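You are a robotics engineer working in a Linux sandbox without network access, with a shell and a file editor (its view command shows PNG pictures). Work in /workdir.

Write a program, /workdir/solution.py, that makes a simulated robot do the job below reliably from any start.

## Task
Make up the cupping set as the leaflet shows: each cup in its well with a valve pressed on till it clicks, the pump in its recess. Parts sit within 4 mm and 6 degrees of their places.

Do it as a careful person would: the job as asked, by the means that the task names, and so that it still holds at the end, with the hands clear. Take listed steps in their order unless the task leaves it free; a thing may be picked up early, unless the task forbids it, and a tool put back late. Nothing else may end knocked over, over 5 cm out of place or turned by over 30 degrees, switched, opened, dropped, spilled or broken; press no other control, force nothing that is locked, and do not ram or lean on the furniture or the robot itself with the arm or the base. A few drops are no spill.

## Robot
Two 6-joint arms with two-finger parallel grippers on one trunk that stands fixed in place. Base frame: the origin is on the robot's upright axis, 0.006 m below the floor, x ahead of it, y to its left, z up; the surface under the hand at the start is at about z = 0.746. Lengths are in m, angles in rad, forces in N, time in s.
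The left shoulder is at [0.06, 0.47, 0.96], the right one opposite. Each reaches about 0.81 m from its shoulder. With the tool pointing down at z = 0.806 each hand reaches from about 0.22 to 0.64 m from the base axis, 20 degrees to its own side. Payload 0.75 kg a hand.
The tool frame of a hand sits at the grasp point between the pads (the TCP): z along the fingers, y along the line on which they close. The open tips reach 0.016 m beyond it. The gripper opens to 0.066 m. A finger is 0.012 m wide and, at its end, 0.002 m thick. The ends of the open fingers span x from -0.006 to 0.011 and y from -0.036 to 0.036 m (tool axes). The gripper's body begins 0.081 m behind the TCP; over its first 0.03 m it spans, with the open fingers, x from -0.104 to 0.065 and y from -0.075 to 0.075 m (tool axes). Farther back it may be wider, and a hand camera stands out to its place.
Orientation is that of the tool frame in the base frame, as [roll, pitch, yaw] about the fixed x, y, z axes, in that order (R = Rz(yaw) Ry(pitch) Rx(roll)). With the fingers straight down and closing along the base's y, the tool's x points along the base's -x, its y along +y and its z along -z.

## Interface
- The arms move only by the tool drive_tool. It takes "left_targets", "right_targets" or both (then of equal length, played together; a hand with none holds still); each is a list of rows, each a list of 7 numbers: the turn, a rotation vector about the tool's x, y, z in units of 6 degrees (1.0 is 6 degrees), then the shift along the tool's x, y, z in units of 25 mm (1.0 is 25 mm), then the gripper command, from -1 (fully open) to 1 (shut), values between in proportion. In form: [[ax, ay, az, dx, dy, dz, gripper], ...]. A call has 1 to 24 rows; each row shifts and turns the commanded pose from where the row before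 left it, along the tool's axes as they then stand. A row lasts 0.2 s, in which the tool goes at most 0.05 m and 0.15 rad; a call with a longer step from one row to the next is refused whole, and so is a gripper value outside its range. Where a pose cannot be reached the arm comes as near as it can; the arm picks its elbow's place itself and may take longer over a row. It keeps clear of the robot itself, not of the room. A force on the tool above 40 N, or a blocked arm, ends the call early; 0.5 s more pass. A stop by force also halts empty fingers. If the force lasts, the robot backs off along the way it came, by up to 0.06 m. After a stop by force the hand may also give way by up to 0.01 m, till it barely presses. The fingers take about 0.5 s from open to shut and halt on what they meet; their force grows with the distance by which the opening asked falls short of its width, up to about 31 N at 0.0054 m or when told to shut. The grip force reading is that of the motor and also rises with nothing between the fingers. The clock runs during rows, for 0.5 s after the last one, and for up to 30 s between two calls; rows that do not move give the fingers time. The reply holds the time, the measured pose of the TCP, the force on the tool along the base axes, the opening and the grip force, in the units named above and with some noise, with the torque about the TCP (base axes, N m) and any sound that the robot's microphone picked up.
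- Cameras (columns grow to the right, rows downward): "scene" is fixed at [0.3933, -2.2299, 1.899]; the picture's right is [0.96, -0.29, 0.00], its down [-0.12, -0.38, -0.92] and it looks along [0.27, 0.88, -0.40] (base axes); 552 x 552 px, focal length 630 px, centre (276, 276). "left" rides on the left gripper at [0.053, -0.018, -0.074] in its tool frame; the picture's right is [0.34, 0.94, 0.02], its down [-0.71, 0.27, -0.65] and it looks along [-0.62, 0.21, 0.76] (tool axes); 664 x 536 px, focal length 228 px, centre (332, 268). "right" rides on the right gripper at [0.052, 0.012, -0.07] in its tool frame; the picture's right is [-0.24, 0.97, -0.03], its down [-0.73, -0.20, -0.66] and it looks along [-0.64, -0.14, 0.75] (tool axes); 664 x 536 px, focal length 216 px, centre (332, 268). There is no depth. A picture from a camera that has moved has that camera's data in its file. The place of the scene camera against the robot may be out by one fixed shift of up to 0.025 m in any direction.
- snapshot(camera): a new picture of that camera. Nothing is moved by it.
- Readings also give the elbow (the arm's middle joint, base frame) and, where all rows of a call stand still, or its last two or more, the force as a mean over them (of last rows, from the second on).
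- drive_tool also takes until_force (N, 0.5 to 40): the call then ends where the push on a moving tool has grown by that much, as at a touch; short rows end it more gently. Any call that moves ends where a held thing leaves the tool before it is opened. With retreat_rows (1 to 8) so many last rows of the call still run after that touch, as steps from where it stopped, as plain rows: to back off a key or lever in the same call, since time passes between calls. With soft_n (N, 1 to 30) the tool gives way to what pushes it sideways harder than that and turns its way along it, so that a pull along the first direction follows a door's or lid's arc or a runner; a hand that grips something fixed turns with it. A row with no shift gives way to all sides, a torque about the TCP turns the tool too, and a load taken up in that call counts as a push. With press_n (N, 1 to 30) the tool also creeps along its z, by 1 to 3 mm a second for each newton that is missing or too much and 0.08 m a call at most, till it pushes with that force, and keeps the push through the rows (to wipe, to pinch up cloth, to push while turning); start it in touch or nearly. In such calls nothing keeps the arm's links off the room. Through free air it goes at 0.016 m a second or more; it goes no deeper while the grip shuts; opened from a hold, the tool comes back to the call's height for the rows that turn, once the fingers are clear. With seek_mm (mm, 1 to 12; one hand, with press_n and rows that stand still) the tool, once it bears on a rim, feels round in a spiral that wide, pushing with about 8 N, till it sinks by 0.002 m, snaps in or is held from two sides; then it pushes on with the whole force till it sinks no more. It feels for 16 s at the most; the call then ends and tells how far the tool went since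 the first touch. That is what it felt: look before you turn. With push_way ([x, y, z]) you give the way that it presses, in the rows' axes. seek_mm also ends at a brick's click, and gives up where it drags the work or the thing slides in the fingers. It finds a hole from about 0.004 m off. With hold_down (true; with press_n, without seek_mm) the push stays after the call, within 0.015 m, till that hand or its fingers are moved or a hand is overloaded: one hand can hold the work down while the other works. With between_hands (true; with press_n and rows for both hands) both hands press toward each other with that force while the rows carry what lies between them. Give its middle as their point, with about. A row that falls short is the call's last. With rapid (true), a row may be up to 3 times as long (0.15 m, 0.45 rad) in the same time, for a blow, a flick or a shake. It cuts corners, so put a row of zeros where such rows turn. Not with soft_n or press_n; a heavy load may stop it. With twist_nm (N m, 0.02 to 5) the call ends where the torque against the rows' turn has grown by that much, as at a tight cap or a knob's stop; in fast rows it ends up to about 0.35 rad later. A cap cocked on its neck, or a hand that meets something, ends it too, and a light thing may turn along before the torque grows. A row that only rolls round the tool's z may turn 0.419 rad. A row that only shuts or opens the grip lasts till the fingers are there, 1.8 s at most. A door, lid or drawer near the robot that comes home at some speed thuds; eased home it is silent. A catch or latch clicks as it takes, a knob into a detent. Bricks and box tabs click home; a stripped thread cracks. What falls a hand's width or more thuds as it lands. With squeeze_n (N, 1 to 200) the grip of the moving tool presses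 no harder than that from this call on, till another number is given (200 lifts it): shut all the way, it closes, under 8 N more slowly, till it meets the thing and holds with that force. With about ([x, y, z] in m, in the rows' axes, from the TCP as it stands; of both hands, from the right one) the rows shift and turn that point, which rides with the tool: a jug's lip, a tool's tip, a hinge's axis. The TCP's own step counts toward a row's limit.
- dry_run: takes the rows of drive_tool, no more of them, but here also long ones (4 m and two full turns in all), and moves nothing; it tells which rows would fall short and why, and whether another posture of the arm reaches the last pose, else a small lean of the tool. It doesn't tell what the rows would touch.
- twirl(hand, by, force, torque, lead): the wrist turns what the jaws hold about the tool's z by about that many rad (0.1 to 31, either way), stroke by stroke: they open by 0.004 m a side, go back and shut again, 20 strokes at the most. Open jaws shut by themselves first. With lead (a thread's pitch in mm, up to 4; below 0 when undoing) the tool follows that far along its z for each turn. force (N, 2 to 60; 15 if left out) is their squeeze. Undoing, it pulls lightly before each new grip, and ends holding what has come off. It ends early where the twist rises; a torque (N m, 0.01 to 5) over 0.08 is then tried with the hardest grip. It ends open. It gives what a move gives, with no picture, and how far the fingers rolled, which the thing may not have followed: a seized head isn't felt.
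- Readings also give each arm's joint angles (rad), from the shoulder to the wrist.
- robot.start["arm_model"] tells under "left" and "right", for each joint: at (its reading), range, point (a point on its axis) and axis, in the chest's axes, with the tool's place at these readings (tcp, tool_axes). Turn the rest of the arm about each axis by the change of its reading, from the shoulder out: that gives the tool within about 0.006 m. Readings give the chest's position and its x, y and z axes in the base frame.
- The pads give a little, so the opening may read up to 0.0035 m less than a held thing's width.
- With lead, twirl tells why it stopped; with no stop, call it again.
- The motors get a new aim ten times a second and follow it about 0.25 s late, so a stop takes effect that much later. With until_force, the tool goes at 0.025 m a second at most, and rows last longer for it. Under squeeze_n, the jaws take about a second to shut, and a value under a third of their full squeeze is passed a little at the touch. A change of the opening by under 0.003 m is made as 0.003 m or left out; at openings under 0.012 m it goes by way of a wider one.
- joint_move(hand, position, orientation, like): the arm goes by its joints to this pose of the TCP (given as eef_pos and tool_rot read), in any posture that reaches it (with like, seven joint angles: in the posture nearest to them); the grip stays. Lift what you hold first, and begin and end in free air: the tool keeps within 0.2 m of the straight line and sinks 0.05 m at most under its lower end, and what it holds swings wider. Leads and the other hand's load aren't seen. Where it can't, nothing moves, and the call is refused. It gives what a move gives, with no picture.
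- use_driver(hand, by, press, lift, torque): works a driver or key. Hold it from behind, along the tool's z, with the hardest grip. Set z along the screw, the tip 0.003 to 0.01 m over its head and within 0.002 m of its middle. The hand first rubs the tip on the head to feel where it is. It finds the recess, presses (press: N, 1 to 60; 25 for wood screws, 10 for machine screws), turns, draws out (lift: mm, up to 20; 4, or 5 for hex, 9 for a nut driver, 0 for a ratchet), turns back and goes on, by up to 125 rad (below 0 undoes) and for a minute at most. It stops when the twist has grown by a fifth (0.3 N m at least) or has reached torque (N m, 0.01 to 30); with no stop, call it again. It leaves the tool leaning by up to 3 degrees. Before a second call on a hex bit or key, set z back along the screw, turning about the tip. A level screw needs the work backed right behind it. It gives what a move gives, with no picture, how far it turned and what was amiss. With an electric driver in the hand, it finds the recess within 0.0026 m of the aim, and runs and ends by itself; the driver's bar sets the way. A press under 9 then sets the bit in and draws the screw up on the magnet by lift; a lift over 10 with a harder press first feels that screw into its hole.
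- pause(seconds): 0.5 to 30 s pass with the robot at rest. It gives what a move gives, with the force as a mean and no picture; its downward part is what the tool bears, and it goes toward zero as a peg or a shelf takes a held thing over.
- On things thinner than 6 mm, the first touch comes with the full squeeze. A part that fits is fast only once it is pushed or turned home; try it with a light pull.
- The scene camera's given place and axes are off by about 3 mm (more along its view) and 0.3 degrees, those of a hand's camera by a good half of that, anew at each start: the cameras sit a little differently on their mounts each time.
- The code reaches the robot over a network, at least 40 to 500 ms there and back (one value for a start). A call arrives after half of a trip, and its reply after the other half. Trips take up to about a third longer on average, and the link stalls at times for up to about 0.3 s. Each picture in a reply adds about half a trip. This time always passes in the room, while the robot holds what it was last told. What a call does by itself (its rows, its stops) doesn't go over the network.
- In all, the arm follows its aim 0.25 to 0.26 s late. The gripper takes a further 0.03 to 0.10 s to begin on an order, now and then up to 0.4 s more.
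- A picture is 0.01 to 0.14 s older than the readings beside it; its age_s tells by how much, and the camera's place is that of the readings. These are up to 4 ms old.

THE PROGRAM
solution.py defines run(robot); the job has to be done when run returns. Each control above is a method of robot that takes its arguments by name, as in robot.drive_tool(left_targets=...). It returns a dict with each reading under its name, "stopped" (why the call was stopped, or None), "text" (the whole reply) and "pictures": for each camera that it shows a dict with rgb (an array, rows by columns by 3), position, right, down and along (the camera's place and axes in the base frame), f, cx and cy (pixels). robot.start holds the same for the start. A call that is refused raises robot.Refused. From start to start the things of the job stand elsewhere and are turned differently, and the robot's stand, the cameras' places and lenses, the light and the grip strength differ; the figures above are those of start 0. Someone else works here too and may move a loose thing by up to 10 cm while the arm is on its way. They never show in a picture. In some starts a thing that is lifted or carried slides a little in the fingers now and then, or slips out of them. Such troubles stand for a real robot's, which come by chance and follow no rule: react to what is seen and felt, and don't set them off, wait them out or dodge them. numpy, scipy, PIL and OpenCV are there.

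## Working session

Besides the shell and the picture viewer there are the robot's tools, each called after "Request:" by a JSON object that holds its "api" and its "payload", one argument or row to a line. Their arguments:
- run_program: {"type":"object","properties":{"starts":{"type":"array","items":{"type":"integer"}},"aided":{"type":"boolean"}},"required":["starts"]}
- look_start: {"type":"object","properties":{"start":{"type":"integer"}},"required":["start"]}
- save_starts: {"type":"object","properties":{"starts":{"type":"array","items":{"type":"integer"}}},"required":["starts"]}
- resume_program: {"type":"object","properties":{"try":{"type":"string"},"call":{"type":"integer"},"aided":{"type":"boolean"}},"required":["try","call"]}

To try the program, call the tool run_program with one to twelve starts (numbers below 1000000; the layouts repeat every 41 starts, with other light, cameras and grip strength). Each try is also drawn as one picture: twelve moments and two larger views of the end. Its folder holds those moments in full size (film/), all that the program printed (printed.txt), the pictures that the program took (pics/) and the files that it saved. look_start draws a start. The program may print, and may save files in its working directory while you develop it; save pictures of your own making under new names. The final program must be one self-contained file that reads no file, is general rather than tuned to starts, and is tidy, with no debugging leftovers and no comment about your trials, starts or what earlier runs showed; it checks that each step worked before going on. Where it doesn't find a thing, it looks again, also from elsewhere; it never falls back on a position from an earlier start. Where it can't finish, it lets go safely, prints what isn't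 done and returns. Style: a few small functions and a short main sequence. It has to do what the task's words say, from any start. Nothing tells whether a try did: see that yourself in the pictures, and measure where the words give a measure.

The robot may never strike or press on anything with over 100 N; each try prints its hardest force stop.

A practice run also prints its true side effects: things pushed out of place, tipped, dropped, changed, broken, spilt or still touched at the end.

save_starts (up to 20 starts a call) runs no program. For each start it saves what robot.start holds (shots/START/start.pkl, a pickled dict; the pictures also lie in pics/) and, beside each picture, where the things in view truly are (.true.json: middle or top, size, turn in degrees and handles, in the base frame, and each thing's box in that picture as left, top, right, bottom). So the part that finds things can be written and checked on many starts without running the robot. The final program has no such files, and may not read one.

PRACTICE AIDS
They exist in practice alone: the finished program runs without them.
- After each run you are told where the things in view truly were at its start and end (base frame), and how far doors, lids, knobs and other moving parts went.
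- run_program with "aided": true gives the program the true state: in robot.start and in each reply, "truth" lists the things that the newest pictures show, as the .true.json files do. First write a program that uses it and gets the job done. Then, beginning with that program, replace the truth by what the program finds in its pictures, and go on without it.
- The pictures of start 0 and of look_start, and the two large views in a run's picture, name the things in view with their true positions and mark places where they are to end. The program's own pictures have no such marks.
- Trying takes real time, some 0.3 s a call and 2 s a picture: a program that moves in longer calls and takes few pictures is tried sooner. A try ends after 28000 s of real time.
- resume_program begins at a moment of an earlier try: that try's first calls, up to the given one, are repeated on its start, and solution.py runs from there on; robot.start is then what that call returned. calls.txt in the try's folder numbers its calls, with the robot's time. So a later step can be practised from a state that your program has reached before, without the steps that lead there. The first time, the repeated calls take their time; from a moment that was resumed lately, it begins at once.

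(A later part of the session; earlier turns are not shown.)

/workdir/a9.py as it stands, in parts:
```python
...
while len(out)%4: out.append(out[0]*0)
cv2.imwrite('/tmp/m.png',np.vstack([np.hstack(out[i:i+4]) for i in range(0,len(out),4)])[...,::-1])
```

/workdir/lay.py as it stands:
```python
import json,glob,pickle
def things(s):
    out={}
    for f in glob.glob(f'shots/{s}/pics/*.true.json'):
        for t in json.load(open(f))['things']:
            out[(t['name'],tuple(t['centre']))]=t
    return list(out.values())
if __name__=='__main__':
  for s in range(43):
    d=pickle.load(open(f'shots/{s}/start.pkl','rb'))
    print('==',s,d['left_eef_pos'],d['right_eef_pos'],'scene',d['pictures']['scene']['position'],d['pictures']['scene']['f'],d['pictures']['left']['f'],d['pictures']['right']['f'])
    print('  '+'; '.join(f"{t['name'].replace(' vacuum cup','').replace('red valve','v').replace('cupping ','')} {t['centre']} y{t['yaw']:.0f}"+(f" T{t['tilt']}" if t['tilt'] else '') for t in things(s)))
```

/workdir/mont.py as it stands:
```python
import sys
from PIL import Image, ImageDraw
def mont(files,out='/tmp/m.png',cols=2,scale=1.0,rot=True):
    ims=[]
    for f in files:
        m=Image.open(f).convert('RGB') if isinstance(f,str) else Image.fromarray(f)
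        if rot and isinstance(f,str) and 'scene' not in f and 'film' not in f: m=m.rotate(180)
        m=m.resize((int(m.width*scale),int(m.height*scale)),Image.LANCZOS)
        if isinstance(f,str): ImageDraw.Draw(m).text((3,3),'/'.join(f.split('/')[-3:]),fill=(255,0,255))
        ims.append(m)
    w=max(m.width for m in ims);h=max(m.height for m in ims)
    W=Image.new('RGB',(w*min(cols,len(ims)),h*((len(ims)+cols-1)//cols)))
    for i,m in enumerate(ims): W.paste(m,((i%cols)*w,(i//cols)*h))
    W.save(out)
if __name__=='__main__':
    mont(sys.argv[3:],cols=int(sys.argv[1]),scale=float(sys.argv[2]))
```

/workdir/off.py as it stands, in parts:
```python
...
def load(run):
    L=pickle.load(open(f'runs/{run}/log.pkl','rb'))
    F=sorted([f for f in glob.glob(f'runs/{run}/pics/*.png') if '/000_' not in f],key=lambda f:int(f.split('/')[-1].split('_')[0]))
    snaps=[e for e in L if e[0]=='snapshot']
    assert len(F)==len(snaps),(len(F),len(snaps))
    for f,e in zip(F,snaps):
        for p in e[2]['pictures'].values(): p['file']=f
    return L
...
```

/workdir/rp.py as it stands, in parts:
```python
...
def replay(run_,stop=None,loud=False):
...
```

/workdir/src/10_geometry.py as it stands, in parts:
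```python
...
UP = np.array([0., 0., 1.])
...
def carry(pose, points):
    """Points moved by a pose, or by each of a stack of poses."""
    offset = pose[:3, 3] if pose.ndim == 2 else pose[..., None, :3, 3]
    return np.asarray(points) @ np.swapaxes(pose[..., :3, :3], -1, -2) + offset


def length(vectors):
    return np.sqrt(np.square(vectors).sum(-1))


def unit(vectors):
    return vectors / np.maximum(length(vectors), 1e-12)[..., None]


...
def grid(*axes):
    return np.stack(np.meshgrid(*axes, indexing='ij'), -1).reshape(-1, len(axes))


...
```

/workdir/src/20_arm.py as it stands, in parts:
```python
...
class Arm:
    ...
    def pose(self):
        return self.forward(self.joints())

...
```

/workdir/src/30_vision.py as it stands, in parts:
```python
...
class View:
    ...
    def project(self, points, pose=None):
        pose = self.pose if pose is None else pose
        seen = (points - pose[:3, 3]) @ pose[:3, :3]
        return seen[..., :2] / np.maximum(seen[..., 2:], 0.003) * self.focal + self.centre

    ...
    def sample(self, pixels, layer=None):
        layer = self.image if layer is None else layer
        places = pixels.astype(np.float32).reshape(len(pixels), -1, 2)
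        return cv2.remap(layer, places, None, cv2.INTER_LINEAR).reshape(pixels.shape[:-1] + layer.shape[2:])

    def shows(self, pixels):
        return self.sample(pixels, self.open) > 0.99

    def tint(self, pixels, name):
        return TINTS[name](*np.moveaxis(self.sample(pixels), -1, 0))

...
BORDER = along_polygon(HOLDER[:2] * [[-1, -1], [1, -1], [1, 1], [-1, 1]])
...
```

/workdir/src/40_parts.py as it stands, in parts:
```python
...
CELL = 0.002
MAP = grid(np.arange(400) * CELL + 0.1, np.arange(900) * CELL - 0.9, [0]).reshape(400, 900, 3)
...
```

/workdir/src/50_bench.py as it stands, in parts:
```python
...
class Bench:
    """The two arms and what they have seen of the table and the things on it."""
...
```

```bash
cd /workdir && cat src/70_find.py src/80_job.py; cat dev.py build.py
```

```text
# ---------------------------------------------------------------- finding things

def spot_holder(bench):
    """Sweep the table from on high until a camera shows the holder; gives that arm."""
    for swing, arm in itertools.product((0.8, 0.25, 1.2, -0.3, 0.55, 0), bench.arms):
        arm.move(PARKED + [swing * arm.sign[0], 0.15, -0.2, 0, -0.35, 0])
        view = arm.look()
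        seen_from = sight_holder(view)
        if seen_from is not None:
            bench.holder, _ = calibrate(bench.arms, [(view, seen_from)])
            return arm
        arm.move(PARKED)
    raise Setback('the holder is not in sight')


def find_holder(bench):
    """Locate the holder and calibrate both arms on it."""
    finder = spot_holder(bench)
    for distance in (0.3, 0.26, 0.34):
        sightings = []
        for arm in (finder, bench.other(finder)):
            bench.park(bench.other(arm))
            for wish in ((0, 1, 0), (-1, 1.1, 1.4), (0, 1.5, 0), (1, 1.1, -1.4), (0.5, 0.7, 0), (-0.75, 0.7, 0)):
                view = bench.view(arm, bench.holder[:3, 3], distance, *wish)
                seen_from = sight_holder(view, bench.holder)
                if seen_from is not None:
                    sightings.append((view, seen_from))
                    bench.holder, agree = calibrate(bench.arms, sightings)
        views = {arm: [view for view, _ in sightings if view.arm is arm] for arm in bench.arms}
        dbg('holder', len(sightings), agree.sum(), bench.holder[:3, 3] * 1000, [arm.error * 1000 for arm in bench.arms])
        if min(map(len, views.values())) >= 3 and (~agree).sum() <= 1:
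            for view, seen_from in sightings:
                view.pose = bench.holder @ seen_from
            for arm in bench.arms:
                bench.learn_green(views[arm])
            return
    raise Setback('the looks at the holder do not agree')


def follow_holder(bench, arm):
    """Find the holder again with a free hand, in case it has been moved."""
    for wish in ((0, 1.1), (-0.7, 0.9), (0.7, 0.9)):
        view = bench.view(arm, bench.holder[:3, 3], 0.32, *wish)
        seen_from = sight_holder(view, bench.holder)
        if seen_from is not None:
            x, y, *_, yaw = difference(bench.holder, view.pose @ inverse(seen_from))
            bench.holder = bench.holder @ shift(x, y) @ turn('z', yaw)
            dbg('holder moved', x, y, yaw)
            for part in bench.parts:
                part.pose = bench.holder @ part.seat.pose if part.seat else part.pose
            return


def recognise(bench, parts, views):
    """Give each of some parts of one family the pose in which the views show it, or None."""
    kinds, options = list(dict.fromkeys(part.kind for part in parts)), []
    for part in parts:
        part.pose = None
    spots = likely_spots(kinds[len(kinds) // 2], views, bench.table() + BOARD)
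    for spot in spots[bench.part_gaps(spots) > 0][:len(parts) + 3]:
        on_holder = (abs(carry(inverse(bench.holder), spot)) < HOLDER)[:2].all()
        options += identify(kinds, np.r_[spot[:2], bench.table() + (0.018 if on_holder else 0.006)], views)
    options += [(*best_fit(VALVE, [bench.holder @ seat.pose], views, 0.004), VALVE) for seat in VALVE_SEATS
                if VALVE in kinds and bench.part_in(seat.under) and not bench.part_in(seat)]
    for score, pose, kind in sorted(options, key=first, reverse=True):
        waiting = [part for part in parts if part.kind is kind and part.pose is None]
        if score > 0.68 and waiting and bench.part_gaps(carry(pose, [kind.middle * UP])) > 0.003:
            waiting[0].pose = pose
            dbg('found', kind.name, round(score, 2), pose[:3, 3] * 1000, pose[:3, 2].round(2).tolist())


def seek(bench, parts, near):
    """Look for some parts, first near a point and then wherever they have been looked for least."""
    families = [[part for part in parts if part.kind in kinds] for kinds in (CUPS, [PUMP], [VALVE])]
    targets = np.vstack([near, carry(bench.holder, grid(np.arange(-0.55, 0.6, 0.1), np.arange(-0.2, 0.2, 0.09), [0]))])
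    remoteness, views = length(targets - near), []
    for _ in range(8):
        target = targets[remoteness.argmin()]
        remoteness += 0.3 * np.exp(-(length(targets - target) / 0.11) ** 2)
        arm = bench.nearest(target)
        bench.park(bench.other(arm))
        views += [bench.view(arm, target, 0.27, around, 1.15, -around) for around in (-1, 1)]
        for family in families:
            if any(part.pose is None for part in family):
                recognise(bench, family, views)
        if all(part.pose is not None for part in parts):
            return


def refine(part, views, slack):
    """Update a part's pose from close views; it is lost if they do not show it."""
    kind, part.last_seen = part.kind, part.middle()
    score, pose = best_fit(kind, [part.pose], views, slack)
    dbg('refine', kind.name, round(score, 2), round(match(kind, pose, views[-1:]), 2), (pose - part.pose)[:3, 3] * 1000, pose[:3, 2].round(2).tolist())
    keep('refine', kind, pose, views)
    part.pose = pose if score > 0.5 and match(kind, pose, views[-1:]) > 0.35 else None
    if part.pose is None:
        raise Setback(f'the {kind.name} is not where it was expected')
    heading, tilt = np.arctan2(pose[1, 2], pose[0, 2]), np.arccos(pose[2, 2])
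    for at_rest in (0, np.pi / 2) if kind is VALVE else (0,):
        if abs(tilt - at_rest) < (0.17 if kind is VALVE else 0.11):
            guess = shift(*part.middle()) @ turn('z', heading) @ turn('y', at_rest) @ shift(z=-kind.middle)
            part.pose = fit(kind, guess, views, 0.002, (0.01, 0.01, 1e-4, 1e-4))


def offset(kind, pose, goal):
    """How far either end of a part is from a goal at most: sideways, and up or down."""
    ends = np.outer([0, kind.height], UP)
    off = carry(pose, ends) - carry(goal, ends)
    return np.array([length(off[:, :2]).max(), abs(off[:, 2]).max()])


def register(bench, views):
    """Line views up with the holder where it shows well enough; tells whether it did in any."""
    lined_up = False
    for view in views:
        rough, view.lowest = view.pose, bench.holder[2, 3]
        for reaches in ((6, 4, 3, 2), (18, 12, 8, 5, 3, 2)):
            share = align(view, bench.holder, reaches, (0.001, 0.002))
            dbg('register', view.arm.side, round(share, 2), (view.pose @ inverse(rough) @ bench.holder - bench.holder)[:3, 3] * 1000)
            if share > 0.45:
                lined_up = True
                break
            view.pose = rough
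    return lined_up


def confirm(bench, part, seat, views):
    """Take a part as seated if the views show it in its seat."""
    part.seat, part.pose = None, bench.holder @ seat.pose
    refine(part, views, 0.003)
    dbg('CONFIRM', seat.name, offset(part.kind, part.pose, bench.holder @ seat.pose) * 1000)
    if (offset(part.kind, part.pose, bench.holder @ seat.pose) > [0.007, 0.0045]).any():
        raise Setback(f'{seat.name} is not in place')
    part.seat = seat


# ---------------------------------------------------------------- handling

def pick(bench, plan, views):
    """Take a part with the planned grip, after a last look at it from above."""
    arm, part, grip = plan.arm, plan.part, inverse(squared(plan.arm, plan.part.pose)) @ plan.pick
    bench.park(bench.other(arm))
    bench.travel(arm, arm.posture(shift(z=0.05) @ plan.pick))
    refine(part, views + [arm.look()], 0.003)
    tool, arm.opening = squared(arm, part.pose) @ grip, plan.width + PLAY
    arm.place(shift(z=0.012 + part.kind.radius) @ tool, stride=0.02)
    arm.place(tool, tries=3)
    dbg('at pick', (arm.pose() - tool)[:3, 3] * 1000, arm.sensed('force'))
    arm.open_to(0, squeeze_n=part.kind.squeeze)
    dbg('shut', arm.sensed('opening'), plan.width, arm.sensed('grasp_force'))
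    arm.hold, part.pose = inverse(grip), None
    if not -0.0045 < arm.sensed('opening') - plan.width < 0.002:
        arm.open_to(float(arm.sensed('opening')) + PLAY)
        raise Setback(f'the fingers did not close on the {part.kind.name}')
    arm.part, arm.span = part, float(arm.sensed('opening'))
    arm.lift(0.05)


def release(arm):
    """Let go of the held part and lift the hand off it."""
    part, arm.part = arm.part, None
    part.pose = arm.pose() @ arm.hold
    arm.open_to(float(arm.sensed('opening')) + PLAY + 0.003)
    arm.lift(0.035 + part.kind.radius)
    arm.opening = FULL_OPENING


def measure_hold(arm, views, correction=np.eye(4)):
    """See how the part lies in the fingers, where it may have slid or swung."""
    kind, tool = arm.part.kind, correction @ arm.pose()
    unturned = best_fit(kind, [tool @ arm.hold], views, 0.004, (0.003, 0.003, 1e-4, 1e-4))
    swung = tool @ shift(*kind.pinch) @ turn('y', np.linspace(-0.8, 0.8, 7)) @ shift(*-kind.pinch) @ arm.hold
    turned = best_fit(kind, swung, views, 0.007, (0.006, 0.006, 0.3, 1e-4))
    score, pose = turned if turned[0] > unturned[0] + 0.12 / len(views) else unturned
    dbg('held', [round(match(kind, pose, [v]), 2) for v in views], round(unturned[0], 2), round(turned[0], 2), (pose - tool @ arm.hold)[:3, 3] * 1000, np.degrees(turned[1] - tool @ arm.hold)[:3, 2], 'TURNED' * (pose is turned[1]))
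    keep('held', kind, pose, views)
    if score < 0.25:
        raise Setback(f'the {kind.name} does not show in the fingers')
    arm.hold = inverse(tool) @ pose


def set_down(bench, arm, tool):
    """Put the held part on the table, with the tool at about this pose."""
    goal = tool @ arm.hold
    bench.travel(arm, arm.posture(shift(z=0.03) @ tool))
    with contextlib.suppress(Setback):
        measure_hold(arm, [arm.look()])
    tool = goal @ inverse(arm.hold)
    lowest = carry(tool, hand_points(arm.sensed('opening') + PLAY))[:, 2].min() - bench.table()
    arm.place(shift(z=max(0, 0.001 - lowest)) @ tool)
    dbg('set down', (arm.pose() - tool)[:3, 3] * 1000, arm.sensed('force'))
    release(arm)


def aim_at(bench, arm, seat):
    """Look at the held part and its seat with both cameras; gives the part's goal as the arm reckons."""
    views = [arm.look(), bench.other(arm).look()]
    rough, goal = views[0].pose, let_go_pose(bench, seat)
    views[1].hide_fingers(arm, inverse(arm.pose()) @ views[1].pose)
    if not register(bench, views):
        follow_holder(bench, bench.other(arm))
        raise Setback('the holder is not where it was')
    correction = views[0].pose @ inverse(rough)
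    if seat.under:
        cup = bench.part_in(seat.under)
        cup.pose = fit(cup.kind, bench.holder @ seat.under.pose, views, 0.002, (0.004, 0.002, 0.02, 1e-4))
        dbg('cup', [round(match(cup.kind, cup.pose, [v]), 2) for v in views], (cup.pose - bench.holder @ seat.under.pose)[:3, 3] * 1000)
        keep('cup', cup.kind, cup.pose, views)
        goal = shift(*carry(cup.pose, COLLAR * UP))
    measure_hold(arm, views, correction)
    held, goal = arm.pose() @ arm.hold, inverse(correction) @ goal
    across = carry(inverse(goal), goal[:3, 3] + held[:3, 0])
    spin = np.arctan2(across[1], across[0])
    return goal @ turn('z', np.pi * round(spin / np.pi) if seat is PUMP_SEAT else spin)


def press(arm):
    """Push the held valve down, harder and harder until it clicks, and ease off again."""
    slack = arm.command
    for _ in range(14):
        if arm.clicked() or arm.sensed('force')[2] > 33:
            break
        arm.push(-4.5 * UP)
    dbg('pressed', _, arm.sensed('force'), arm.heard)
    arm.drive(arm.rows(arm.command, slack, 0.01))
    arm.command = slack
    return arm.clicked()


def slide_in(bench, arm, seat):
    """Lower the held part into or onto its seat. Whenever it catches, lift it and aim anew, a little to one side."""
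    def go_to(height, **options):
        return arm.place(shift(z=height) @ aim, arm.hold, seat is not PUMP_SEAT, **options)[2]

    def sinks_to(height, play=0.0035):
        return go_to(height, tries=1, stride=0.003, free=False) < play

    arm.heard = ''
    for attempt in range(7):
        aim = aim_at(bench, arm, seat)
        if offset(seat.kind, arm.pose() @ arm.hold, aim)[0] > 0.004:
            go_to(seat.depth + 0.005)
            aim = aim_at(bench, arm, seat)
        aim = shift(*0.0006 * np.sqrt(attempt) * circle(8)[3 * attempt % 8]) @ aim
        go_to(seat.depth + 0.002)
        dbg('above', (arm.pose() @ arm.hold - aim)[:3, 3] * 1000, arm.joints().round(2).tolist())
        sunk = sinks_to(seat.depth - 0.006) and sinks_to(0, 0.0065 if seat.under else 0.004)
        dbg('lowered', sunk, (arm.pose() @ arm.hold - aim)[:3, 3] * 1000, arm.sensed('force'))
        if sunk and seat.under:
            aim = aim_at(bench, arm, seat)
            dbg('offset', offset(seat.kind, arm.pose() @ arm.hold, aim) * 1000)
            sunk = offset(seat.kind, arm.pose() @ arm.hold, aim).max() < 0.0065 and press(arm)
        if sunk or seat.under and arm.clicked():
            return
        dbg('CAUGHT')
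        arm.lift(seat.depth + 0.005 - (arm.pose() @ arm.hold - aim)[2, 3])
    raise Setback(f'{seat.name} does not go in')


def put_in(bench, plan):
    """Carry the held part to its seat while the other hand watches, let go, and check it."""
    arm, seat, watcher = plan.arm, plan.seat, bench.other(plan.arm)
    bench.travel(arm, arm.posture(shift(z=seat.depth + 0.025) @ plan.place))
    goal = plan.place @ arm.hold
    with contextlib.suppress(Setback):
        measure_hold(arm, [arm.look()])
    arm.place(shift(z=seat.depth + 0.007) @ goal, arm.hold, seat is not PUMP_SEAT, tries=1)
    bench.view(watcher, carry(goal, seat.kind.middle * UP), 0.15 + 0.4 * seat.kind.height, 0, 0.5 if seat.under else 0.8)
    slide_in(bench, arm, seat)
    release(arm)
    arm.open_to(FULL_OPENING)
    views = [arm.look(), watcher.look()]
    register(bench, views)
    confirm(bench, plan.part, seat, views)


def recover(bench):
    """After a setback: raise both hands, and put down whatever one of them still holds."""
    for arm in bench.arms:
        if arm.part and arm.sensed('opening') < 0.5 * arm.span:
            arm.part.last_seen, arm.part = np.r_[arm.pose()[:2, 3], bench.table()], None
        if bench.holder is not None and bench.clearance(arm, arm.joints()) < 0.02:
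            arm.lift(0.05)
        arm.jump(arm.reading())
        arm.opening = 0 if arm.part else FULL_OPENING
    for arm in bench.arms:
        if arm.part:
            bench.park(bench.other(arm))
            tools = spare_poses(bench, arm.part)[:, None] @ arm.part.kind.spins @ inverse(arm.hold)
            tools = (shift(z=0.004) @ tools).reshape(-1, 4, 4)
            tools = tools[np.argsort(tool_costs(bench, arm, arm.part, tools, arm.sensed('opening'), True))[:200]]
            best = tools[tool_costs(bench, arm, arm.part, tools, arm.sensed('opening')).argmin()]
            set_down(bench, arm, shift(z=-0.004) @ best)


# ---------------------------------------------------------------- the job

def choose_move(bench, seat):
    """The next move for a seat, as the part to take, its seat, and whether it may go there already."""
    loose = [part for part in bench.parts if not part.seat]
    family = [part for part in loose if part.kind in (CUPS if seat.kind in CUPS else [seat.kind])]
    lost = [part for part in family if part.pose is None]
    if lost:
        seek(bench, family if seat.kind in CUPS and lost[0].failures > 1 else lost, lost[0].last_seen)
    parts = [part for part in family if part.kind is seat.kind and part.pose is not None]
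    if not parts:
        raise Setback(f'no {seat.kind.name} is in sight')
    plan = plan_move(bench, [part for part in parts if part.failures == min(part.failures for part in parts)], seat)
    others = [(part.gaps(plan.part.middle()[None]), part) for part in loose if part.pose is not None]
    gap, neighbour = min((other for other in others if other[1] is not plan.part), key=first, default=(1, None))
    if plan.cost > 3.5 and gap < 0.04:
        its_seat = next(seat for seat in SEATS if seat.kind is neighbour.kind and not bench.part_in(seat))
        aside = plan_move(bench, [neighbour], its_seat, direct=False)
        if aside.cost + 2 * neighbour.failures < plan.cost:
            return aside, its_seat, False
    return plan, seat, True


def advance(bench, seat):
    """Bring a part one move nearer to a seat, or its neighbour out of its way."""
    if any(arm.part for arm in bench.arms):
        raise Setback('a hand is still full')
    plan, seat, direct = choose_move(bench, seat)
    part, looker = plan.part, plan.arm if plan.cost < np.inf else bench.nearest(plan.part.middle())
    part.failures += 1
    bench.park(bench.other(looker))
    views = [bench.view(looker, part.middle(), 0.15 + 0.5 * part.kind.height, around, 1.1, -around) for around in (-1, 1)]
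    refine(part, views, 0.008)
    plan = plan_move(bench, [part], seat, direct)
    dbg('PLAN', seat.name, round(plan.cost, 2), plan.arm.side, 'final' if plan.seat else 'relay', plan.width, 'tilts', [round(np.degrees(np.arccos(-t[2, 2])) * -np.sign(t[2, 0])) for t in (plan.pick, plan.place)], plan.pick[:3, 3] * 1000, plan.place[:3, 3] * 1000)
    if plan.cost == np.inf:
        raise Setback(f'there is no way to grip the {part.kind.name}')
    pick(bench, plan, views)
    if plan.seat:
        put_in(bench, plan)
    else:
        set_down(bench, plan.arm, plan.place)
        part.moves += 1
    part.failures -= 1


def attempt(bench, step, *arguments):
    """Take a step and tell whether it worked; if it did not, get ready for another."""
    try:
        step(bench, *arguments)
        return True
    except Setback as setback:
        print(f'Setback: {setback}.')
        dbg('SETBACK', setback)
    for _ in range(3):
        with contextlib.suppress(Setback):
            recover(bench)
            break
        dbg('SETBACK in recover')
    return False


def fill(bench, seats):
    """Fill some seats, those first that are hardest to reach; one that gives trouble waits for the others."""
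    def remoteness(seat):
        place = carry(bench.holder, seat.pose[:3, 3])
        return length(place - bench.nearest(place).base[:3, 3])

    setbacks = dict.fromkeys(seats, 0)
    for _ in range(4 * len(seats) + 4):
        waiting = [seat for seat in seats if not bench.part_in(seat) and setbacks[seat] < 5
                   and (not seat.under or bench.part_in(seat.under))]
        if not waiting:
            return
        seat = min(waiting, key=lambda seat: setbacks[seat] // 2 - remoteness(seat))
        setbacks[seat] += not attempt(bench, advance, seat)


def survey(bench):
    """Find the holder, then the valves and the pump, then the cups, looking first beside the holder's ends."""
    for arm in bench.arms:
        arm.jump(PARKED)
    find_holder(bench)
    for part in bench.parts:
        part.last_seen = carry(bench.holder, [-0.32 if part.kind in CUPS else 0.33, 0, 0])
    for parts in (bench.parts[len(CUPS):], bench.parts[:len(CUPS)]):
        seek(bench, parts, parts[0].last_seen)


def inspect(bench):
    """Look the whole set over; a part that does not show in its seat counts as loose again."""
    views = []
    for arm in bench.arms:
        bench.park(bench.other(arm))
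        views.append(bench.view(arm, bench.holder[:3, 3] + 0.02 * UP, 0.22, 0, 1))
    if not register(bench, views):
        follow_holder(bench, bench.arms[1])
        raise Setback('the holder is not where it was')
    for seat in reversed(SEATS):
        capped = any(bench.part_in(above) for above in VALVE_SEATS if above.under is seat)
        if bench.part_in(seat) and not capped:
            with contextlib.suppress(Setback):
                confirm(bench, bench.part_in(seat), seat, views)


def withdraw(bench):
    for arm in bench.arms:
        bench.park(arm)


def run(robot):
    bench = Bench(robot)
    if any(attempt(bench, survey) for _ in range(3)):
        for _ in range(3):
            for seats in (CUP_SEATS, VALVE_SEATS, [PUMP_SEAT]):
                fill(bench, seats)
            if any(attempt(bench, inspect) for _ in range(3)) and all(map(bench.part_in, SEATS)):
                break
        any(attempt(bench, withdraw) for _ in range(3))
    undone = [seat.name for seat in SEATS if not bench.part_in(seat)]
    print('Not in place: ' + ', '.join(undone) + '.' if undone else 'The set is made up.')

# ================= DEV
import pickle, time, traceback, sys
np.set_printoptions(precision=1, suppress=True, linewidth=220)
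LOG = []
TRUTH = {}
class Recorder:
    def __init__(self, robot):
        self._robot = robot; self.Refused = robot.Refused
        self.start = {k: v for k, v in robot.start.items() if k != 'truth'}
        LOG.append(('start', {}, robot.start))
    def __getattr__(self, name):
        def call(**kw):
            try:
                r = getattr(self._robot, name)(**kw)
            except self.Refused as e:
                LOG.append((name, kw, 'refused ' + str(e))); print('REFUSED', name, e); raise
            LOG.append((name, kw, r))
            return {k: v for k, v in r.items() if k != 'truth'}
        return call
NOTES = []
def dbg(*a):
    NOTES.append(f'[{len(LOG)-1}] ' + ' '.join(' '.join(map(str, a)).replace('np.float64', '').replace('array', '').split()))
    if globals().get('LOUD'): print(NOTES[-1])
KEPT = []
def keep(tag, kind, pose, views):
    T = [t for e in LOG[-2:] if isinstance(e[2], dict) for t in e[2].get('truth') or [] if kind.name.split()[0] in t['name'].split()[:2] and 'board' not in t['name']]
    if T and NOTES:
        c = carry(pose, kind.height / 2 * UP); t = min(T, key=lambda t: length(c - t['centre']))
        NOTES[-1] += f" | true {((c - t['centre']) * 1000).round().astype(int).tolist()} T{t['tilt']}"
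    if globals().get('KEEP'): KEPT.append((len(LOG) - 1, tag, kind, pose, [(v, v.pose) for v in views]))
def sounds(arm):
    return {k: v for k, v in arm.reply.items() if v and not k.startswith(('left_', 'right_', 'chest', 'time', 'text', 'pictures'))}
_run = run
def run(robot):
    t = time.process_time()
    try:
        _run(Recorder(robot))
    except Exception:
        traceback.print_exc(file=sys.stdout)
    finally:
        print('cpu', round(time.process_time() - t), 'calls', len(LOG))
        if not getattr(robot, '__dict__', {}).get('replay'):
            out = []
            for name, kw, r in LOG:
                if isinstance(r, dict) and r.get('pictures'):
                    r = dict(r, pictures={k: dict(p, rgb=None) for k, p in r['pictures'].items()})
                out.append((name, kw, r))
            open('notes.txt', 'w').write('\n'.join(NOTES) + '\n')
            pickle.dump(out, open('log.pkl', 'wb'))
import sys,glob,re
def source(dev=True,extra=None):
    s=''.join(open(f).read() for f in sorted(glob.glob('/workdir/src/[0-9]*.py')))
    if dev: return s+(open(extra).read() if extra else '')+open('/workdir/dev.py').read()
    return re.sub(r'(?m)^ *(dbg|keep)\(.*\n','',s).rstrip()+'\n'
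if __name__=='__main__':
    open('/workdir/solution.py','w').write(source(sys.argv[1]=='dev',*sys.argv[2:]))
```

```bash
cd /workdir && cat s.sh n.sh c.py t17.py ed.py; ls runs | tail -20; bash s.sh 014_start21 | head -70 | cut -c1-200
```

```text
for r in "$@"; do echo "== $r"; grep -E "PLAN|CAUGHT|SETBACK|pressed" runs/$r/notes.txt | sed -E 's/tilts (\[[^]]*\]).*/\1/; s/PLAN the //; s/valve on the/V/; s/ cup//; s/pressed ([0-9]+) \[.* ([0-9.]+) ?\]/p\1 \2N/; s/ final//; s/ 0\.0[0-9]+ \[/ [/' | tr '\n' ';' | cut -c1-2500; echo; done
# n.sh run lo hi [exclude]
awk -F'[][]' -v a=$2 -v b=$3 '$2>=a && $2<=b' runs/$1/notes.txt | grep -Ev "${4:-register}" | cut -c1-150
import sys,pickle,numpy as np
L=pickle.load(open(f'runs/{sys.argv[1]}/log.pkl','rb'))
for i in range(int(sys.argv[2]),int(sys.argv[3])+1):
    n,kw,r=L[i]
    if n=='snapshot' or isinstance(r,str): print(i,n,r if isinstance(r,str) else kw);continue
    h=kw.get('hand') or ('left' if 'left_targets' in kw else 'right')
    extra=[l for l in r['text'].split('\n') if not l.startswith(('time_s','left_','right_','chest','right joints','left joints'))]
    print(i,h[0],n[:5],len(kw.get(h+'_targets',[])),r[h+'_eef_pos'],r[h+'_joint angles'],r[h+'_force'],r[h+'_opening'],extra)
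import pickle,sys,numpy as np
for run in sys.argv[1:]:
    L=pickle.load(open(f'runs/{run}/log.pkl','rb'));last=L[0][2];ok=[];no=[]
    for i,(n,kw,r) in enumerate(L):
        if n=='joint_move':
            h=kw['hand'];q=last[h+'_joint angles']
            if q[5]*kw['like'][5]<0: (no if isinstance(r,str) else ok).append((i,h[0],round(q[5],2),round(kw['like'][5],2),round(last[h+'_eef_pos'][2],2),round(kw['position'][2],2),last[h+'_opening']))
        if isinstance(r,dict) and n!='snapshot': last=r
    print(run,len(ok),len(no));print(' ok',ok[:6]);print(' no',no[:6])
    print(' stops',[(i,r['stopped'][:70]) for i,(n,kw,r) in enumerate(L) if isinstance(r,dict) and r.get('stopped')][:8])
    print(' heard',[(i,r['heard']) for i,(n,kw,r) in enumerate(L) if isinstance(r,dict) and r.get('heard')])
def edit(p,*pairs):
    import glob
    p=glob.glob(f'/workdir/src/{p}_*.py')[0] if isinstance(p,int) else p
    s=open(p).read()
    for a,b in pairs:
        if isinstance(a,tuple): i=s.index(a[0]);j=s.index(a[1],i) if a[1] else len(s);s=s[:i]+b+s[j:]
        else:
            assert a in s,(p,a);s=s.replace(a,b)
    open(p,'w').write(s)
007_start21
008_start12
008_start21
008_start27
008_start3
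008_start39
008_start5
009_start12
010_start12
011_start12
011_start3
012_start12
012_start3
013_start0
013_start13
013_start29
014_start0
014_start10
014_start13
014_start21
== 014_start21
[71] slim 0.21 left [-14, -14];[106] small 0.33 left [-21, -21];[141] medium 0.08 left [0, 0];[174] large 0.37 left [-21, -21];[209] broad 0.11 left [0, 0];[241] V slim 1.6 left relay [22, 22];[260] V
```

```bash
cd /workdir && bash s.sh 014_start21 | cut -c1-1500; bash n.sh 014_start21 240 380 | head -60; python3 c.py 014_start21 360 373 | cut -c1-220
```

```text
== 014_start21
[71] slim 0.21 left [-14, -14];[106] small 0.33 left [-21, -21];[141] medium 0.08 left [0, 0];[174] large 0.37 left [-21, -21];[209] broad 0.11 left [0, 0];[241] V slim 1.6 left relay [22, 22];[260] V slim 0.47 left [-27, 63];[270] SETBACK it found no way there; nothing moved;[286] V slim 2.72 left relay [0, 0];[311] V slim 0.38 left [-34, 56];[321] SETBACK it found no way there; nothing moved;[335] V small 3.04 left relay [-18, -18];[355] V small 0.19 left [-34, 56];[364] SETBACK it found no way there; nothing moved;[378] V small 3.13 right relay [36, 36];[401] V small 0.85 left [-20, 70];[411] SETBACK it found no way there; nothing moved;[425] V medium 2.23 left relay [43, 43];[438] SETBACK it found no way there; nothing moved;[443] SETBACK in recover;[447] SETBACK in recover;[452] SETBACK in recover;[452] SETBACK a hand is still full;[456] SETBACK in recover;[460] SETBACK in recover;[464] SETBACK in recover;[464] SETBACK a hand is still full;[468] SETBACK in recover;[472] SETBACK in recover;[476] SETBACK in recover;[476] SETBACK a hand is still full;[480] SETBACK in recover;[484] SETBACK in recover;[488] SETBACK in recover;[488] SETBACK a hand is still full;[492] SETBACK in recover;[497] SETBACK in recover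;[501] SETBACK in recover;[501] SETBACK a hand is still full;[505] SETBACK in recover;[509] SETBACK in recover;[513] SETBACK in recover;[513] SETBACK a hand is still full;[517] SETBACK in recover;[521] SETBACK in recover;[525] SETBACK in recover;[525] SETBACK a hand is st

[241] refine valve 0.96 1.0 [ 0.1 -0.4 -1. ] [0.92, -0.38, 0.03] | true [-5, -5, -1] T90
[241] PLAN the valve on the slim cup 1.6 left relay 0.017 tilts [22, 22] [576.3 72.9 763.5] [380. 139.2 754.8]
[243] refine valve 0.96 1.0 [-0.2 -0.3 -0.9] [0.93, -0.37, 0.04] | true [-5, -5, -1] T90
[248] at pick [ 0.2 -1.3 2.4] [ 0.2 1.2 -1.4]
[249] shut 0.0157 0.017 32.7
[252] held [(0.99)] 0.99 1.0 [-0.3 0.6 -2.3] [ 3.4 1.8 -14.6] | true [-5, -3, 0] T90
[253] set down [-0.8 0.1 0.3] [0. 0.4 1.8]
[260] refine valve 0.98 0.97 [ 0.8 -0.3 0.3] [0.03, -1.0, -0.03] | true [-5, -3, 1] T90
[260] PLAN the valve on the slim cup 0.47 left final 0.017 tilts [-27, 63] [380.5 130.4 751.6] [525.1 306.3 815.9]
[262] refine valve 0.96 0.93 [-0.2 -0. 0.2] [0.01, -1.0, -0.03] | true [-5, -3, 1] T90
[265] at pick [-0.2 -1. 0.7] [-0.9 3.1 1.7]
[266] shut 0.0157 0.017 33.1
[270] SETBACK it found no way there; nothing moved
[274] held [(0.82)] 0.82 0.88 [-1.1 0.2 -2.1] [-1.7 -1.4 8.4] | true [-3, -2, -2] T89
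[275] set down [-0.2 0. 0.6] [-0.2 -0.8 2.3]
[286] refine valve 0.95 0.96 [-0.5 0.6 0.2] [-0.98, -0.19, 0.04] | true [-4, -4, -1] T90
[286] PLAN the valve on the slim cup 2.72 left relay 0.023 tilts [0, 0] [555. 239. 753.7] [304.5 259.6 754.2]
[290] refine valve 0.95 0.96 [-0.3 -0. -0.4] [-0.98, -0.19, 0.01] | true [-4, -4, -1] T90
[295] at pick [-2.9 2.2 -2.4] [0. 0.5 3.7]
[296] shut 0.0213 0.023 32.7
[301] held [(0.84)] 0.84 0.82 [2.6 1.6 2.1] [-1. -0.5 0.7] | true [-3, -2, -1] T90
[303] set down [ 0.4 -1. -0.2] [-2.4 0.6 1.9]
[311] refine valve 0.92 0.94 [-1.9 -1. 0.8] [0.49, -0.87, 0.03] | true [-4, -2, 2] T90
[311] PLAN the valve on the slim cup 0.38 left final 0.017 tilts [-34, 56] [303.6 249.1 751.1] [526.4 307.3 816.7]
[313] refine valve 0.94 0.95 [-0.2 -0.2 -0.9] [0.49, -0.87, 0.06] | true [-4, -3, 1] T90
[316] at pick [ 0.5 -0.2 -0.4] [-2. 2.2 0.9]
[317] shut 0.0157 0.017 32.8
[321] SETBACK it found no way there; nothing moved
[325] held [(0.9)] 0.9 0.9 [-0.7 0.2 -1.9] [-0.6 -1. 1.2] | true [-4, -2, -2] T90
[326] set down [-0. 0.9 -1.5] [-2.9 1.6 1.2]
[335] refine valve 0.94 0.96 [-0.4 -1.7 -1.1] [-0.92, -0.39, 0.1] | true [-4, -5, -1] T90
[335] PLAN the valve on the small cup 3.04 left relay 0.023 tilts [-18, -18] [519.8 215. 757.1] [346.8 175.7 757.5]
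[337] refine valve 0.95 0.95 [-0.5 -0.3 -1.3] [-0.93, -0.37, 0.05] | true [-4, -5, -1] T90
[339] at pick [-0.6 0.5 0. ] [ 0.5 -0.6 1.3]
[340] shut 0.0231 0.023 33.3
[345] held [(0.83)] 0.83 0.86 [ 1.2 -0.2 -0.8] [-8.8 -2.3 13.7] | true [-5, -3, -2] T91
[347] set down [-0.6 0. -2. ] [ 0.3 -1. 1.4]
[355] refine valve 0.95 0.92 [0.5 0.2 2.1] [0.5, -0.87, -0.02] | true [-5, -3, 1] T90
[355] PLAN the valve on the small cup 0.19 left final 0.017 tilts [-34, 56] [345. 171.3 750.3] [496.8 349.1 816.7]
[357] refine valve 0.95 0.95 [-0.4 0.1 -0.9] [0.49, -0.87, 0.02] | true [-5, -3, 0] T90
[359] at pick [-0.2 -0.4 0. ] [-1.2 1.3 6. ]
[360] shut 0.0157 0.017 32.4
[364] SETBACK it found no way there; nothing moved
[368] held [(0.91)] 0.91 0.9 [-0.8 0.7 -1.1] [0.3 0.2 0.7] | true [-5, -1, -2] T90
[370] set down [ 0. -0.7 -0.8] [-2.4 2.5 1.3]
[378] refine valve 0.96 1.0 [-1. 1.7 0.8] [0.49, 0.87, 0.01] | true [-6, -6, -1] T90
[378] PLAN the valve on the small cup 3.13 right relay 0.017 tilts [36, 36] [616.5 -94.4 752.4] [379.1 138.4 754.4]
[380] refine valve 0.97 1.0 [ 0. 0.1 -0.1] [0.49, 0.87, 0.01] | true [-6, -6, -1] T90
360 l drive 3 [0.3473, 0.1721, 0.7493] [0.848, 0.937, 0.0, 1.248, -0.093, 1.532, -0.133] [-0.8, 0.0, 3.6] 0.0157 []
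361 l drive 8 [0.3459, 0.1737, 0.7945] [0.848, 0.85, 0.0, 1.258, -0.093, 1.625, -0.141] [2.1, -2.2, -1.9] 0.0157 []
362 l drive 7 [0.3584, 0.1589, 0.8617] [0.848, 0.689, 0.0, 1.262, -0.093, 1.628, -0.14] [2.1, -2.0, -1.2] 0.0157 []
363 l drive 1 [0.3589, 0.1584, 0.8625] [0.848, 0.686, 0.0, 1.264, -0.093, 1.625, -0.14] [4.1, -3.7, -0.8] 0.0157 []
364 joint_move refused it found no way there; nothing moved
365 l joint 0 [0.3586, 0.1587, 0.8612] [0.848, 0.689, 0.0, 1.265, -0.091, 1.623, -0.14] [0.0, -0.4, 0.5] 0.0157 []
366 r joint 0 [0.3555, -0.4599, 1.0589] [-0.012, -0.298, 0.0, 1.894, 0.068, 1.412, -0.026] [-0.2, 0.2, 1.0] 0.0661 []
367 l drive 8 [0.2685, 0.1718, 0.7818] [0.972, 0.731, 0.0, 1.545, -0.019, 1.445, -0.019] [0.2, -0.2, 0.9] 0.0157 []
368 snapshot {'camera': 'left'}
369 l drive 8 [0.2674, 0.1736, 0.7495] [0.972, 0.806, 0.0, 1.536, -0.019, 1.391, -0.017] [-0.7, 3.0, 1.4] 0.0157 []
370 l drive 5 [0.2689, 0.1699, 0.7504] [0.974, 0.812, 0.0, 1.518, -0.019, 1.396, -0.016] [-2.4, 2.5, 1.3] 0.0157 []
371 l drive 3 [0.2686, 0.1697, 0.7504] [0.974, 0.812, 0.0, 1.518, -0.017, 1.396, -0.017] [-1.8, 2.8, 0.1] 0.0269 ['heard: thud, thud']
372 l drive 7 [0.2693, 0.1678, 0.7963] [0.974, 0.709, 0.0, 1.527, -0.017, 1.484, -0.016] [1.5, -3.7, -1.9] 0.0269 []
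373 l drive 18 [0.3453, 0.4712, 1.0627] [-0.014, -0.318, 0.0, 1.897, 0.014, 1.449, 0.024] [2.7, 0.5, 2.0] 0.0658 []
```

```bash
cd /workdir && cat rp.py; ls runs/014_start21 | head; ls runs/014_start21/pics | wc -l; cp -r src src014
```

```text
import sys,off
from t3 import *
def replay(run_,stop=None,loud=False):
    off.KEEP=True;off.LOUD=loud;off.LOG.clear();off.KEPT.clear();off.NOTES.clear();L=load(run_)
    init=View.__init__
    def ini(s,arm,p): init(s,arm,p);s.rgb=p['rgb']
    View.__init__=ini
    try: off.run(Replay(L,stop))
    except End as e: print('end',e)
    View.__init__=init
    return L
def show(lo,hi,tags=None,size=330,cols=5,pad=.9):
    ims=[]
    for i,tag,k,P,W in off.KEPT:
        if lo<=i<=hi and (not tags or tag in tags):
            for v,pose in W:
                v.pose=pose;im=crop(v,k,P,size,pad=pad*(1.6 if k is VALVE else .8));cv2.putText(im,f'{i} {tag} {v.arm.side}',(3,14),0,.5,(255,0,0),1);ims.append(im)
    mont(ims,cols=cols)
if __name__=='__main__':
    lo,hi=int(sys.argv[2]),int(sys.argv[3]);replay(sys.argv[1],hi)
    print('\n'.join(n for n in off.NOTES if lo<=int(n[1:n.index(']')])<=hi and len(sys.argv)>5))
    show(lo,hi,sys.argv[4].split(',') if len(sys.argv)>4 and sys.argv[4]!='-' else None)
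calls.txt
film
film.png
log.pkl
notes.txt
pics
printed.txt
solution.py
1328
```

View /workdir/runs/014_start21/film.png

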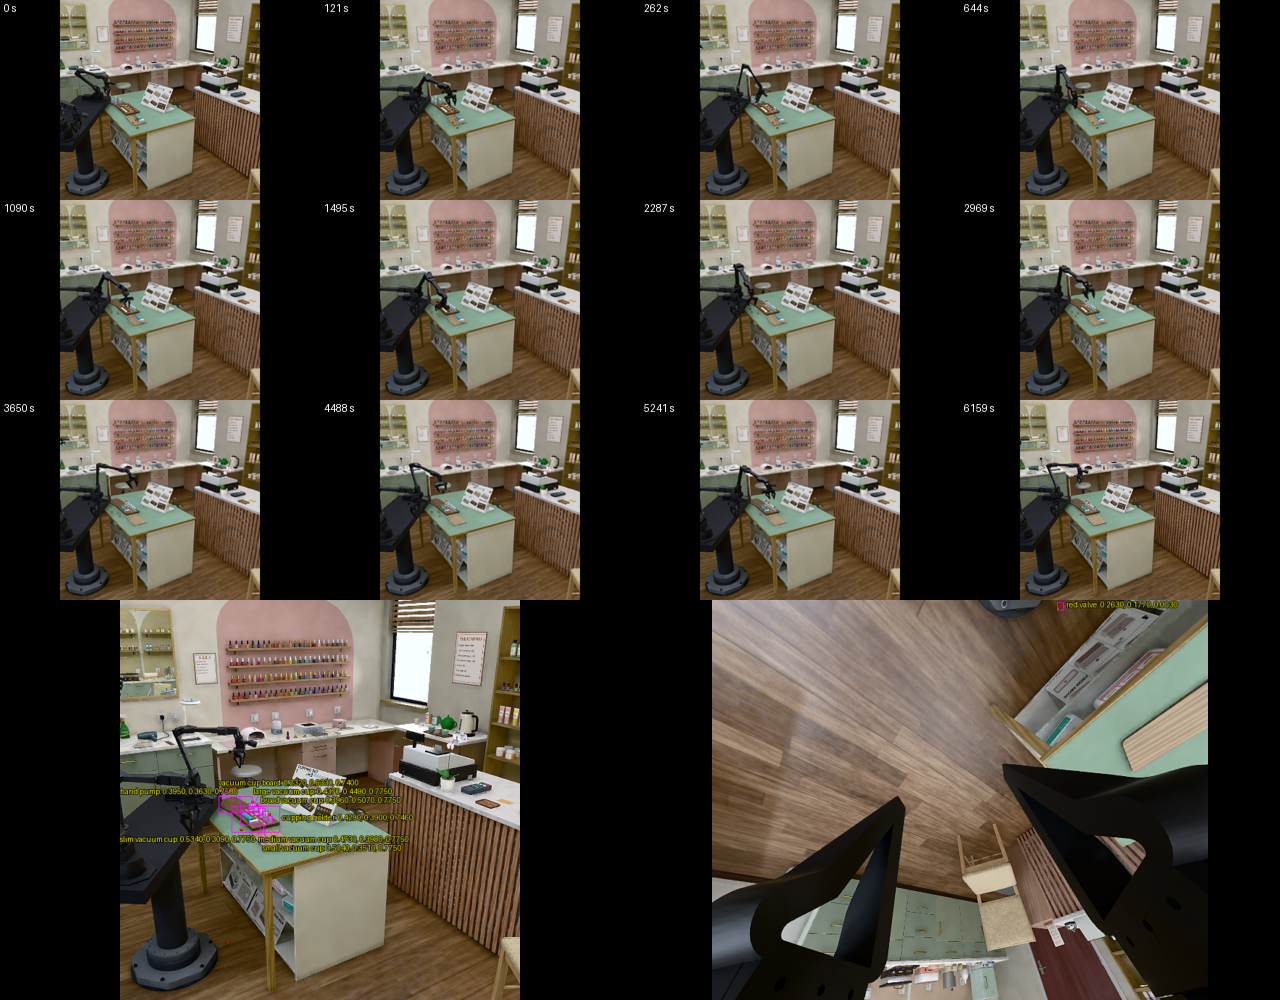

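```bash
cd /workdir && cat off.py; sed -n 1,60p t3.py | cut -c1-220; cat > t18.py <<'E'
import sys,off,pickle
from rp import *
B=[]
ini=Bench.__init__
def i2(s,r): ini(s,r);B.append(s)
Bench.__init__=i2
CH=[]
ch=Bench.chart
def c2(s,v): CH.append(v);ch(s,v)
Bench.chart=c2
replay(sys.argv[1],int(sys.argv[2]))
b=B[0]
pickle.dump((b.holder,[(v.rgb,v.pose,v.focal,v.centre,v.open,v.arm.side,b.green[v.arm]) for v in CH]),open(f'/tmp/ch_{sys.argv[1]}.pkl','wb'))
im=np.dstack([b.bare/(b.seen+1e-9)*255,(b.room>0)*128+(b.room>0.045)*127,(b.seen>0)*100]).astype(np.uint8)
cv2.imwrite('/tmp/m.png',im[::-1,::-1,::-1])
E
time python3 t18.py 014_start21 365
```

```text
import pickle,glob,json,time
from PIL import Image
from build import source
exec(source(True))
from mont import mont
import lay
def load(run):
    L=pickle.load(open(f'runs/{run}/log.pkl','rb'))
    F=sorted([f for f in glob.glob(f'runs/{run}/pics/*.png') if '/000_' not in f],key=lambda f:int(f.split('/')[-1].split('_')[0]))
    snaps=[e for e in L if e[0]=='snapshot']
    assert len(F)==len(snaps),(len(F),len(snaps))
    for f,e in zip(F,snaps):
        for p in e[2]['pictures'].values(): p['file']=f
    return L
def pic(e):
    (h,p),=e[2]['pictures'].items()
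    return h,dict(p,rgb=np.array(Image.open(p['file']).convert('RGB')))
class End(BaseException): pass
class Replay:
    class Refused(Exception): pass
    def __init__(s,L,stop=None): s.L=L;s.i=0;s.start=L[0][2];s.replay=True;s.stop=stop or len(L)-1
    def __getattr__(s,name):
        def call(**kw):
            s.i+=1
            if s.i>s.stop or s.L[s.i][0]!=name: raise End(s.i)
            e=s.L[s.i]
            if isinstance(e[2],str): raise s.Refused(e[2])
            if name=='snapshot':
                h,p=pic(e);return dict(e[2],pictures={h:p})
            return e[2]
        return call
def views(L,bench,lo=0,hi=10**9):
    out=[];last=L[0][2]
    for i,e in enumerate(L[1:hi+1],1):
        if e[0]=='snapshot':
            if i<lo: continue
            h,p=pic(e);arm=bench.arms[h=='right'];arm.reply=last;v=View(arm,p);v.i=i;v.rgb=p['rgb'];v.truth=e[2].get('truth');out.append(v)
        elif isinstance(e[2],dict): last=e[2]
    return out
def recal(V):
    for v in V: v.pose=v.calibrated(v.arm.error,v.arm.mount)
from t2 import *
def prep(run_,n=8):
    L=load(run_);R=Replay(L);b=Bench(R)
    for a in b.arms:a.reset()
    V=views(L,b);S=[]
    for v in V[:-n]:
        recal([v]);x=sight_holder(v,b.holder)
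        if x is not None:S.append((v,x));b.holder=calibrate(b.arms,S)
    recal(V);return L,b,V,S
def crop(v,k,P,size=300,tint=None,pad=.7,items=None):
    px=v.project(carry(P,k.skin));c=(px.min(0)+px.max(0))/2;r=max(15,np.ptp(px,axis=0).max()*pad);s=size/2/r
    M=np.array([[-s,0,size/2+c[0]*s],[0,-s,size/2+c[1]*s]]);im=cv2.warpAffine(v.rgb,M,(size,size),flags=cv2.INTER_CUBIC)
    if tint:
        t=TINTS[tint](*np.moveaxis(cv2.warpAffine(v.image,M,(size,size)),-1,0));lo,hi=np.percentile(t,[2,98]);im=np.repeat(np.clip((t-lo)/(hi-lo+1e-6)*255,0,255)[...,None],3,2).astype(np.uint8)
    else:
      for k,P in items or [(k,P)]:
        for pts,n,name in k.outline(v,P):
            for p in v.project(pts)@M[:,:2].T+M[:,2]:
                if abs(p).max()<1e4: cv2.circle(im,(int(round(p[0])),int(round(p[1]))),1,(255,0,255),-1)
    return im
if __name__=='__main__':
  ims=[]
  for r in('008_start27','008_start39','008_start5','008_start3'):
    L,b,V,S=prep(r);T=truths(L);H=[t for t in T if 'holder' in t['name']][0];M=b.holder@inverse(shift(*H['centre'])@shift(z=.011)@turn('z',np.radians(H['yaw'])))
    for k in(CUPS[0],CUPS[3]):
        t=[t for t in T if k.name.split()[0] in t['name']][0];P=M@shift(*t['centre'])@shift(z=-.032);W=V[-8:-4];P=fit(k,P,W,(.03,.01,.3));print(r,k.name,match(k,P,W))
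        for v in W[:3]: ims+=[crop(v,k,P,260),crop(v,k,P,260,'clear')]
  mont(ims,cols=6)
REFUSED joint_move refused it found no way there; nothing moved
Setback: refused it found no way there; nothing moved.
REFUSED joint_move refused it found no way there; nothing moved
Setback: refused it found no way there; nothing moved.
REFUSED joint_move refused it found no way there; nothing moved
Setback: refused it found no way there; nothing moved.
cpu 55 calls 366
end 366
real	0m53.097s
user	0m55.131s
sys	0m1.124s
```

View /tmp/m.png

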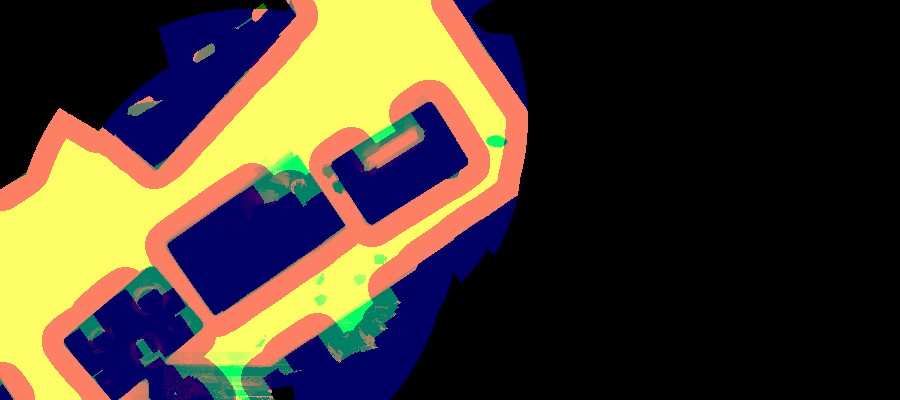

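```bash
cd /workdir && (python3 t18.py 014_start0 330 >/dev/null & python3 t18.py 014_start10 470 > /dev/null; wait; python3 t18.py 014_start13 330 >/dev/null); cat > t19.py <<'E'
import pickle,sys
from off import *
class V(View):
    def __init__(s,rgb,pose,f,c,op,side,g):
        s.image=cv2.GaussianBlur(np.asarray(rgb,np.float32),(0,0),.7);s.pose=pose;s.focal=f;s.centre=c;s.open=op;s.arm=side
def hue(v,px):
    c=np.log(v.sample(px)+5);return c-c.mean(-1,keepdims=True)
ims=[]
for r in sys.argv[1:]:
    H,L=pickle.load(open(f'/tmp/ch_{r}.pkl','rb'));W=[V(*l) for l in L]
    border,outward=BORDER;G={}
    for side in('left','right'):
        sh=[]
        for v in [v for v in W[:12] if v.arm==side]:
            px=v.project(carry(H,(border+0.035*outward)[abs(outward[:,1])>.5]));sh.append(hue(v,px)[v.shows(px)])
        G[side]=np.median(np.vstack(sh),0)
    print(r,{k:(v*100).round() for k,v in G.items()},len(W))
    seen=0;D=0;B={t:0 for t in(.05,.08)}
    for v in W:
        points=MAP+(H[2,3]-.022+.009)*UP;px=v.project(points);st=unit(v.pose[:3,3]-points)[...,2]
        w=v.shows(px)*(st>.55)*(st/length(v.pose[:3,3]-points))**4
        d=length(hue(v,px)-G[v.arm]);seen=seen+w;D=D+w*np.minimum(d,.25)
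        for t in B:B[t]=B[t]+w*(d<t)*(v.tint(px,'light')>50)
    row=[np.repeat((D/(seen+1e-9)*1000)[...,None],3,2)]
    for t in B:
        steps=np.arange(-13,14)*CELL
        tile=(abs(grid(steps,steps)@H[:2,:2]).max(1)<.018).reshape(27,27).astype(np.uint8)
        cov=cv2.morphologyEx(np.uint8(B[t]<=.3*seen),cv2.MORPH_OPEN,tile);room=ndimage.distance_transform_edt(cov==0)*CELL
        row.append(np.dstack([B[t]/(seen+1e-9)*255,(room>0)*128+(room>.045)*127,(seen>0)*100]))
    ims.append(np.hstack([cv2.resize(x[::-1,::-1].astype(np.uint8),None,fx=.65,fy=.65,interpolation=cv2.INTER_AREA) for x in row]))
cv2.imwrite('/tmp/m.png',np.vstack(ims)[...,::-1])
E
python3 t19.py 014_start21 014_start0 014_start10 014_start13
```

```text
014_start21 {'left': array([-2.,  8., -6.], dtype=float32), 'right': array([-10.,  10.,   0.], dtype=float32)} 45
014_start0 {'left': array([ -1.,  11., -10.], dtype=float32), 'right': array([-2.,  9., -7.], dtype=float32)} 43
014_start10 {'left': array([ 1.,  7., -8.], dtype=float32), 'right': array([-3., 10., -8.], dtype=float32)} 58
014_start13 {'left': array([-6.,  9., -3.], dtype=float32), 'right': array([-8., 10., -3.], dtype=float32)} 41
```

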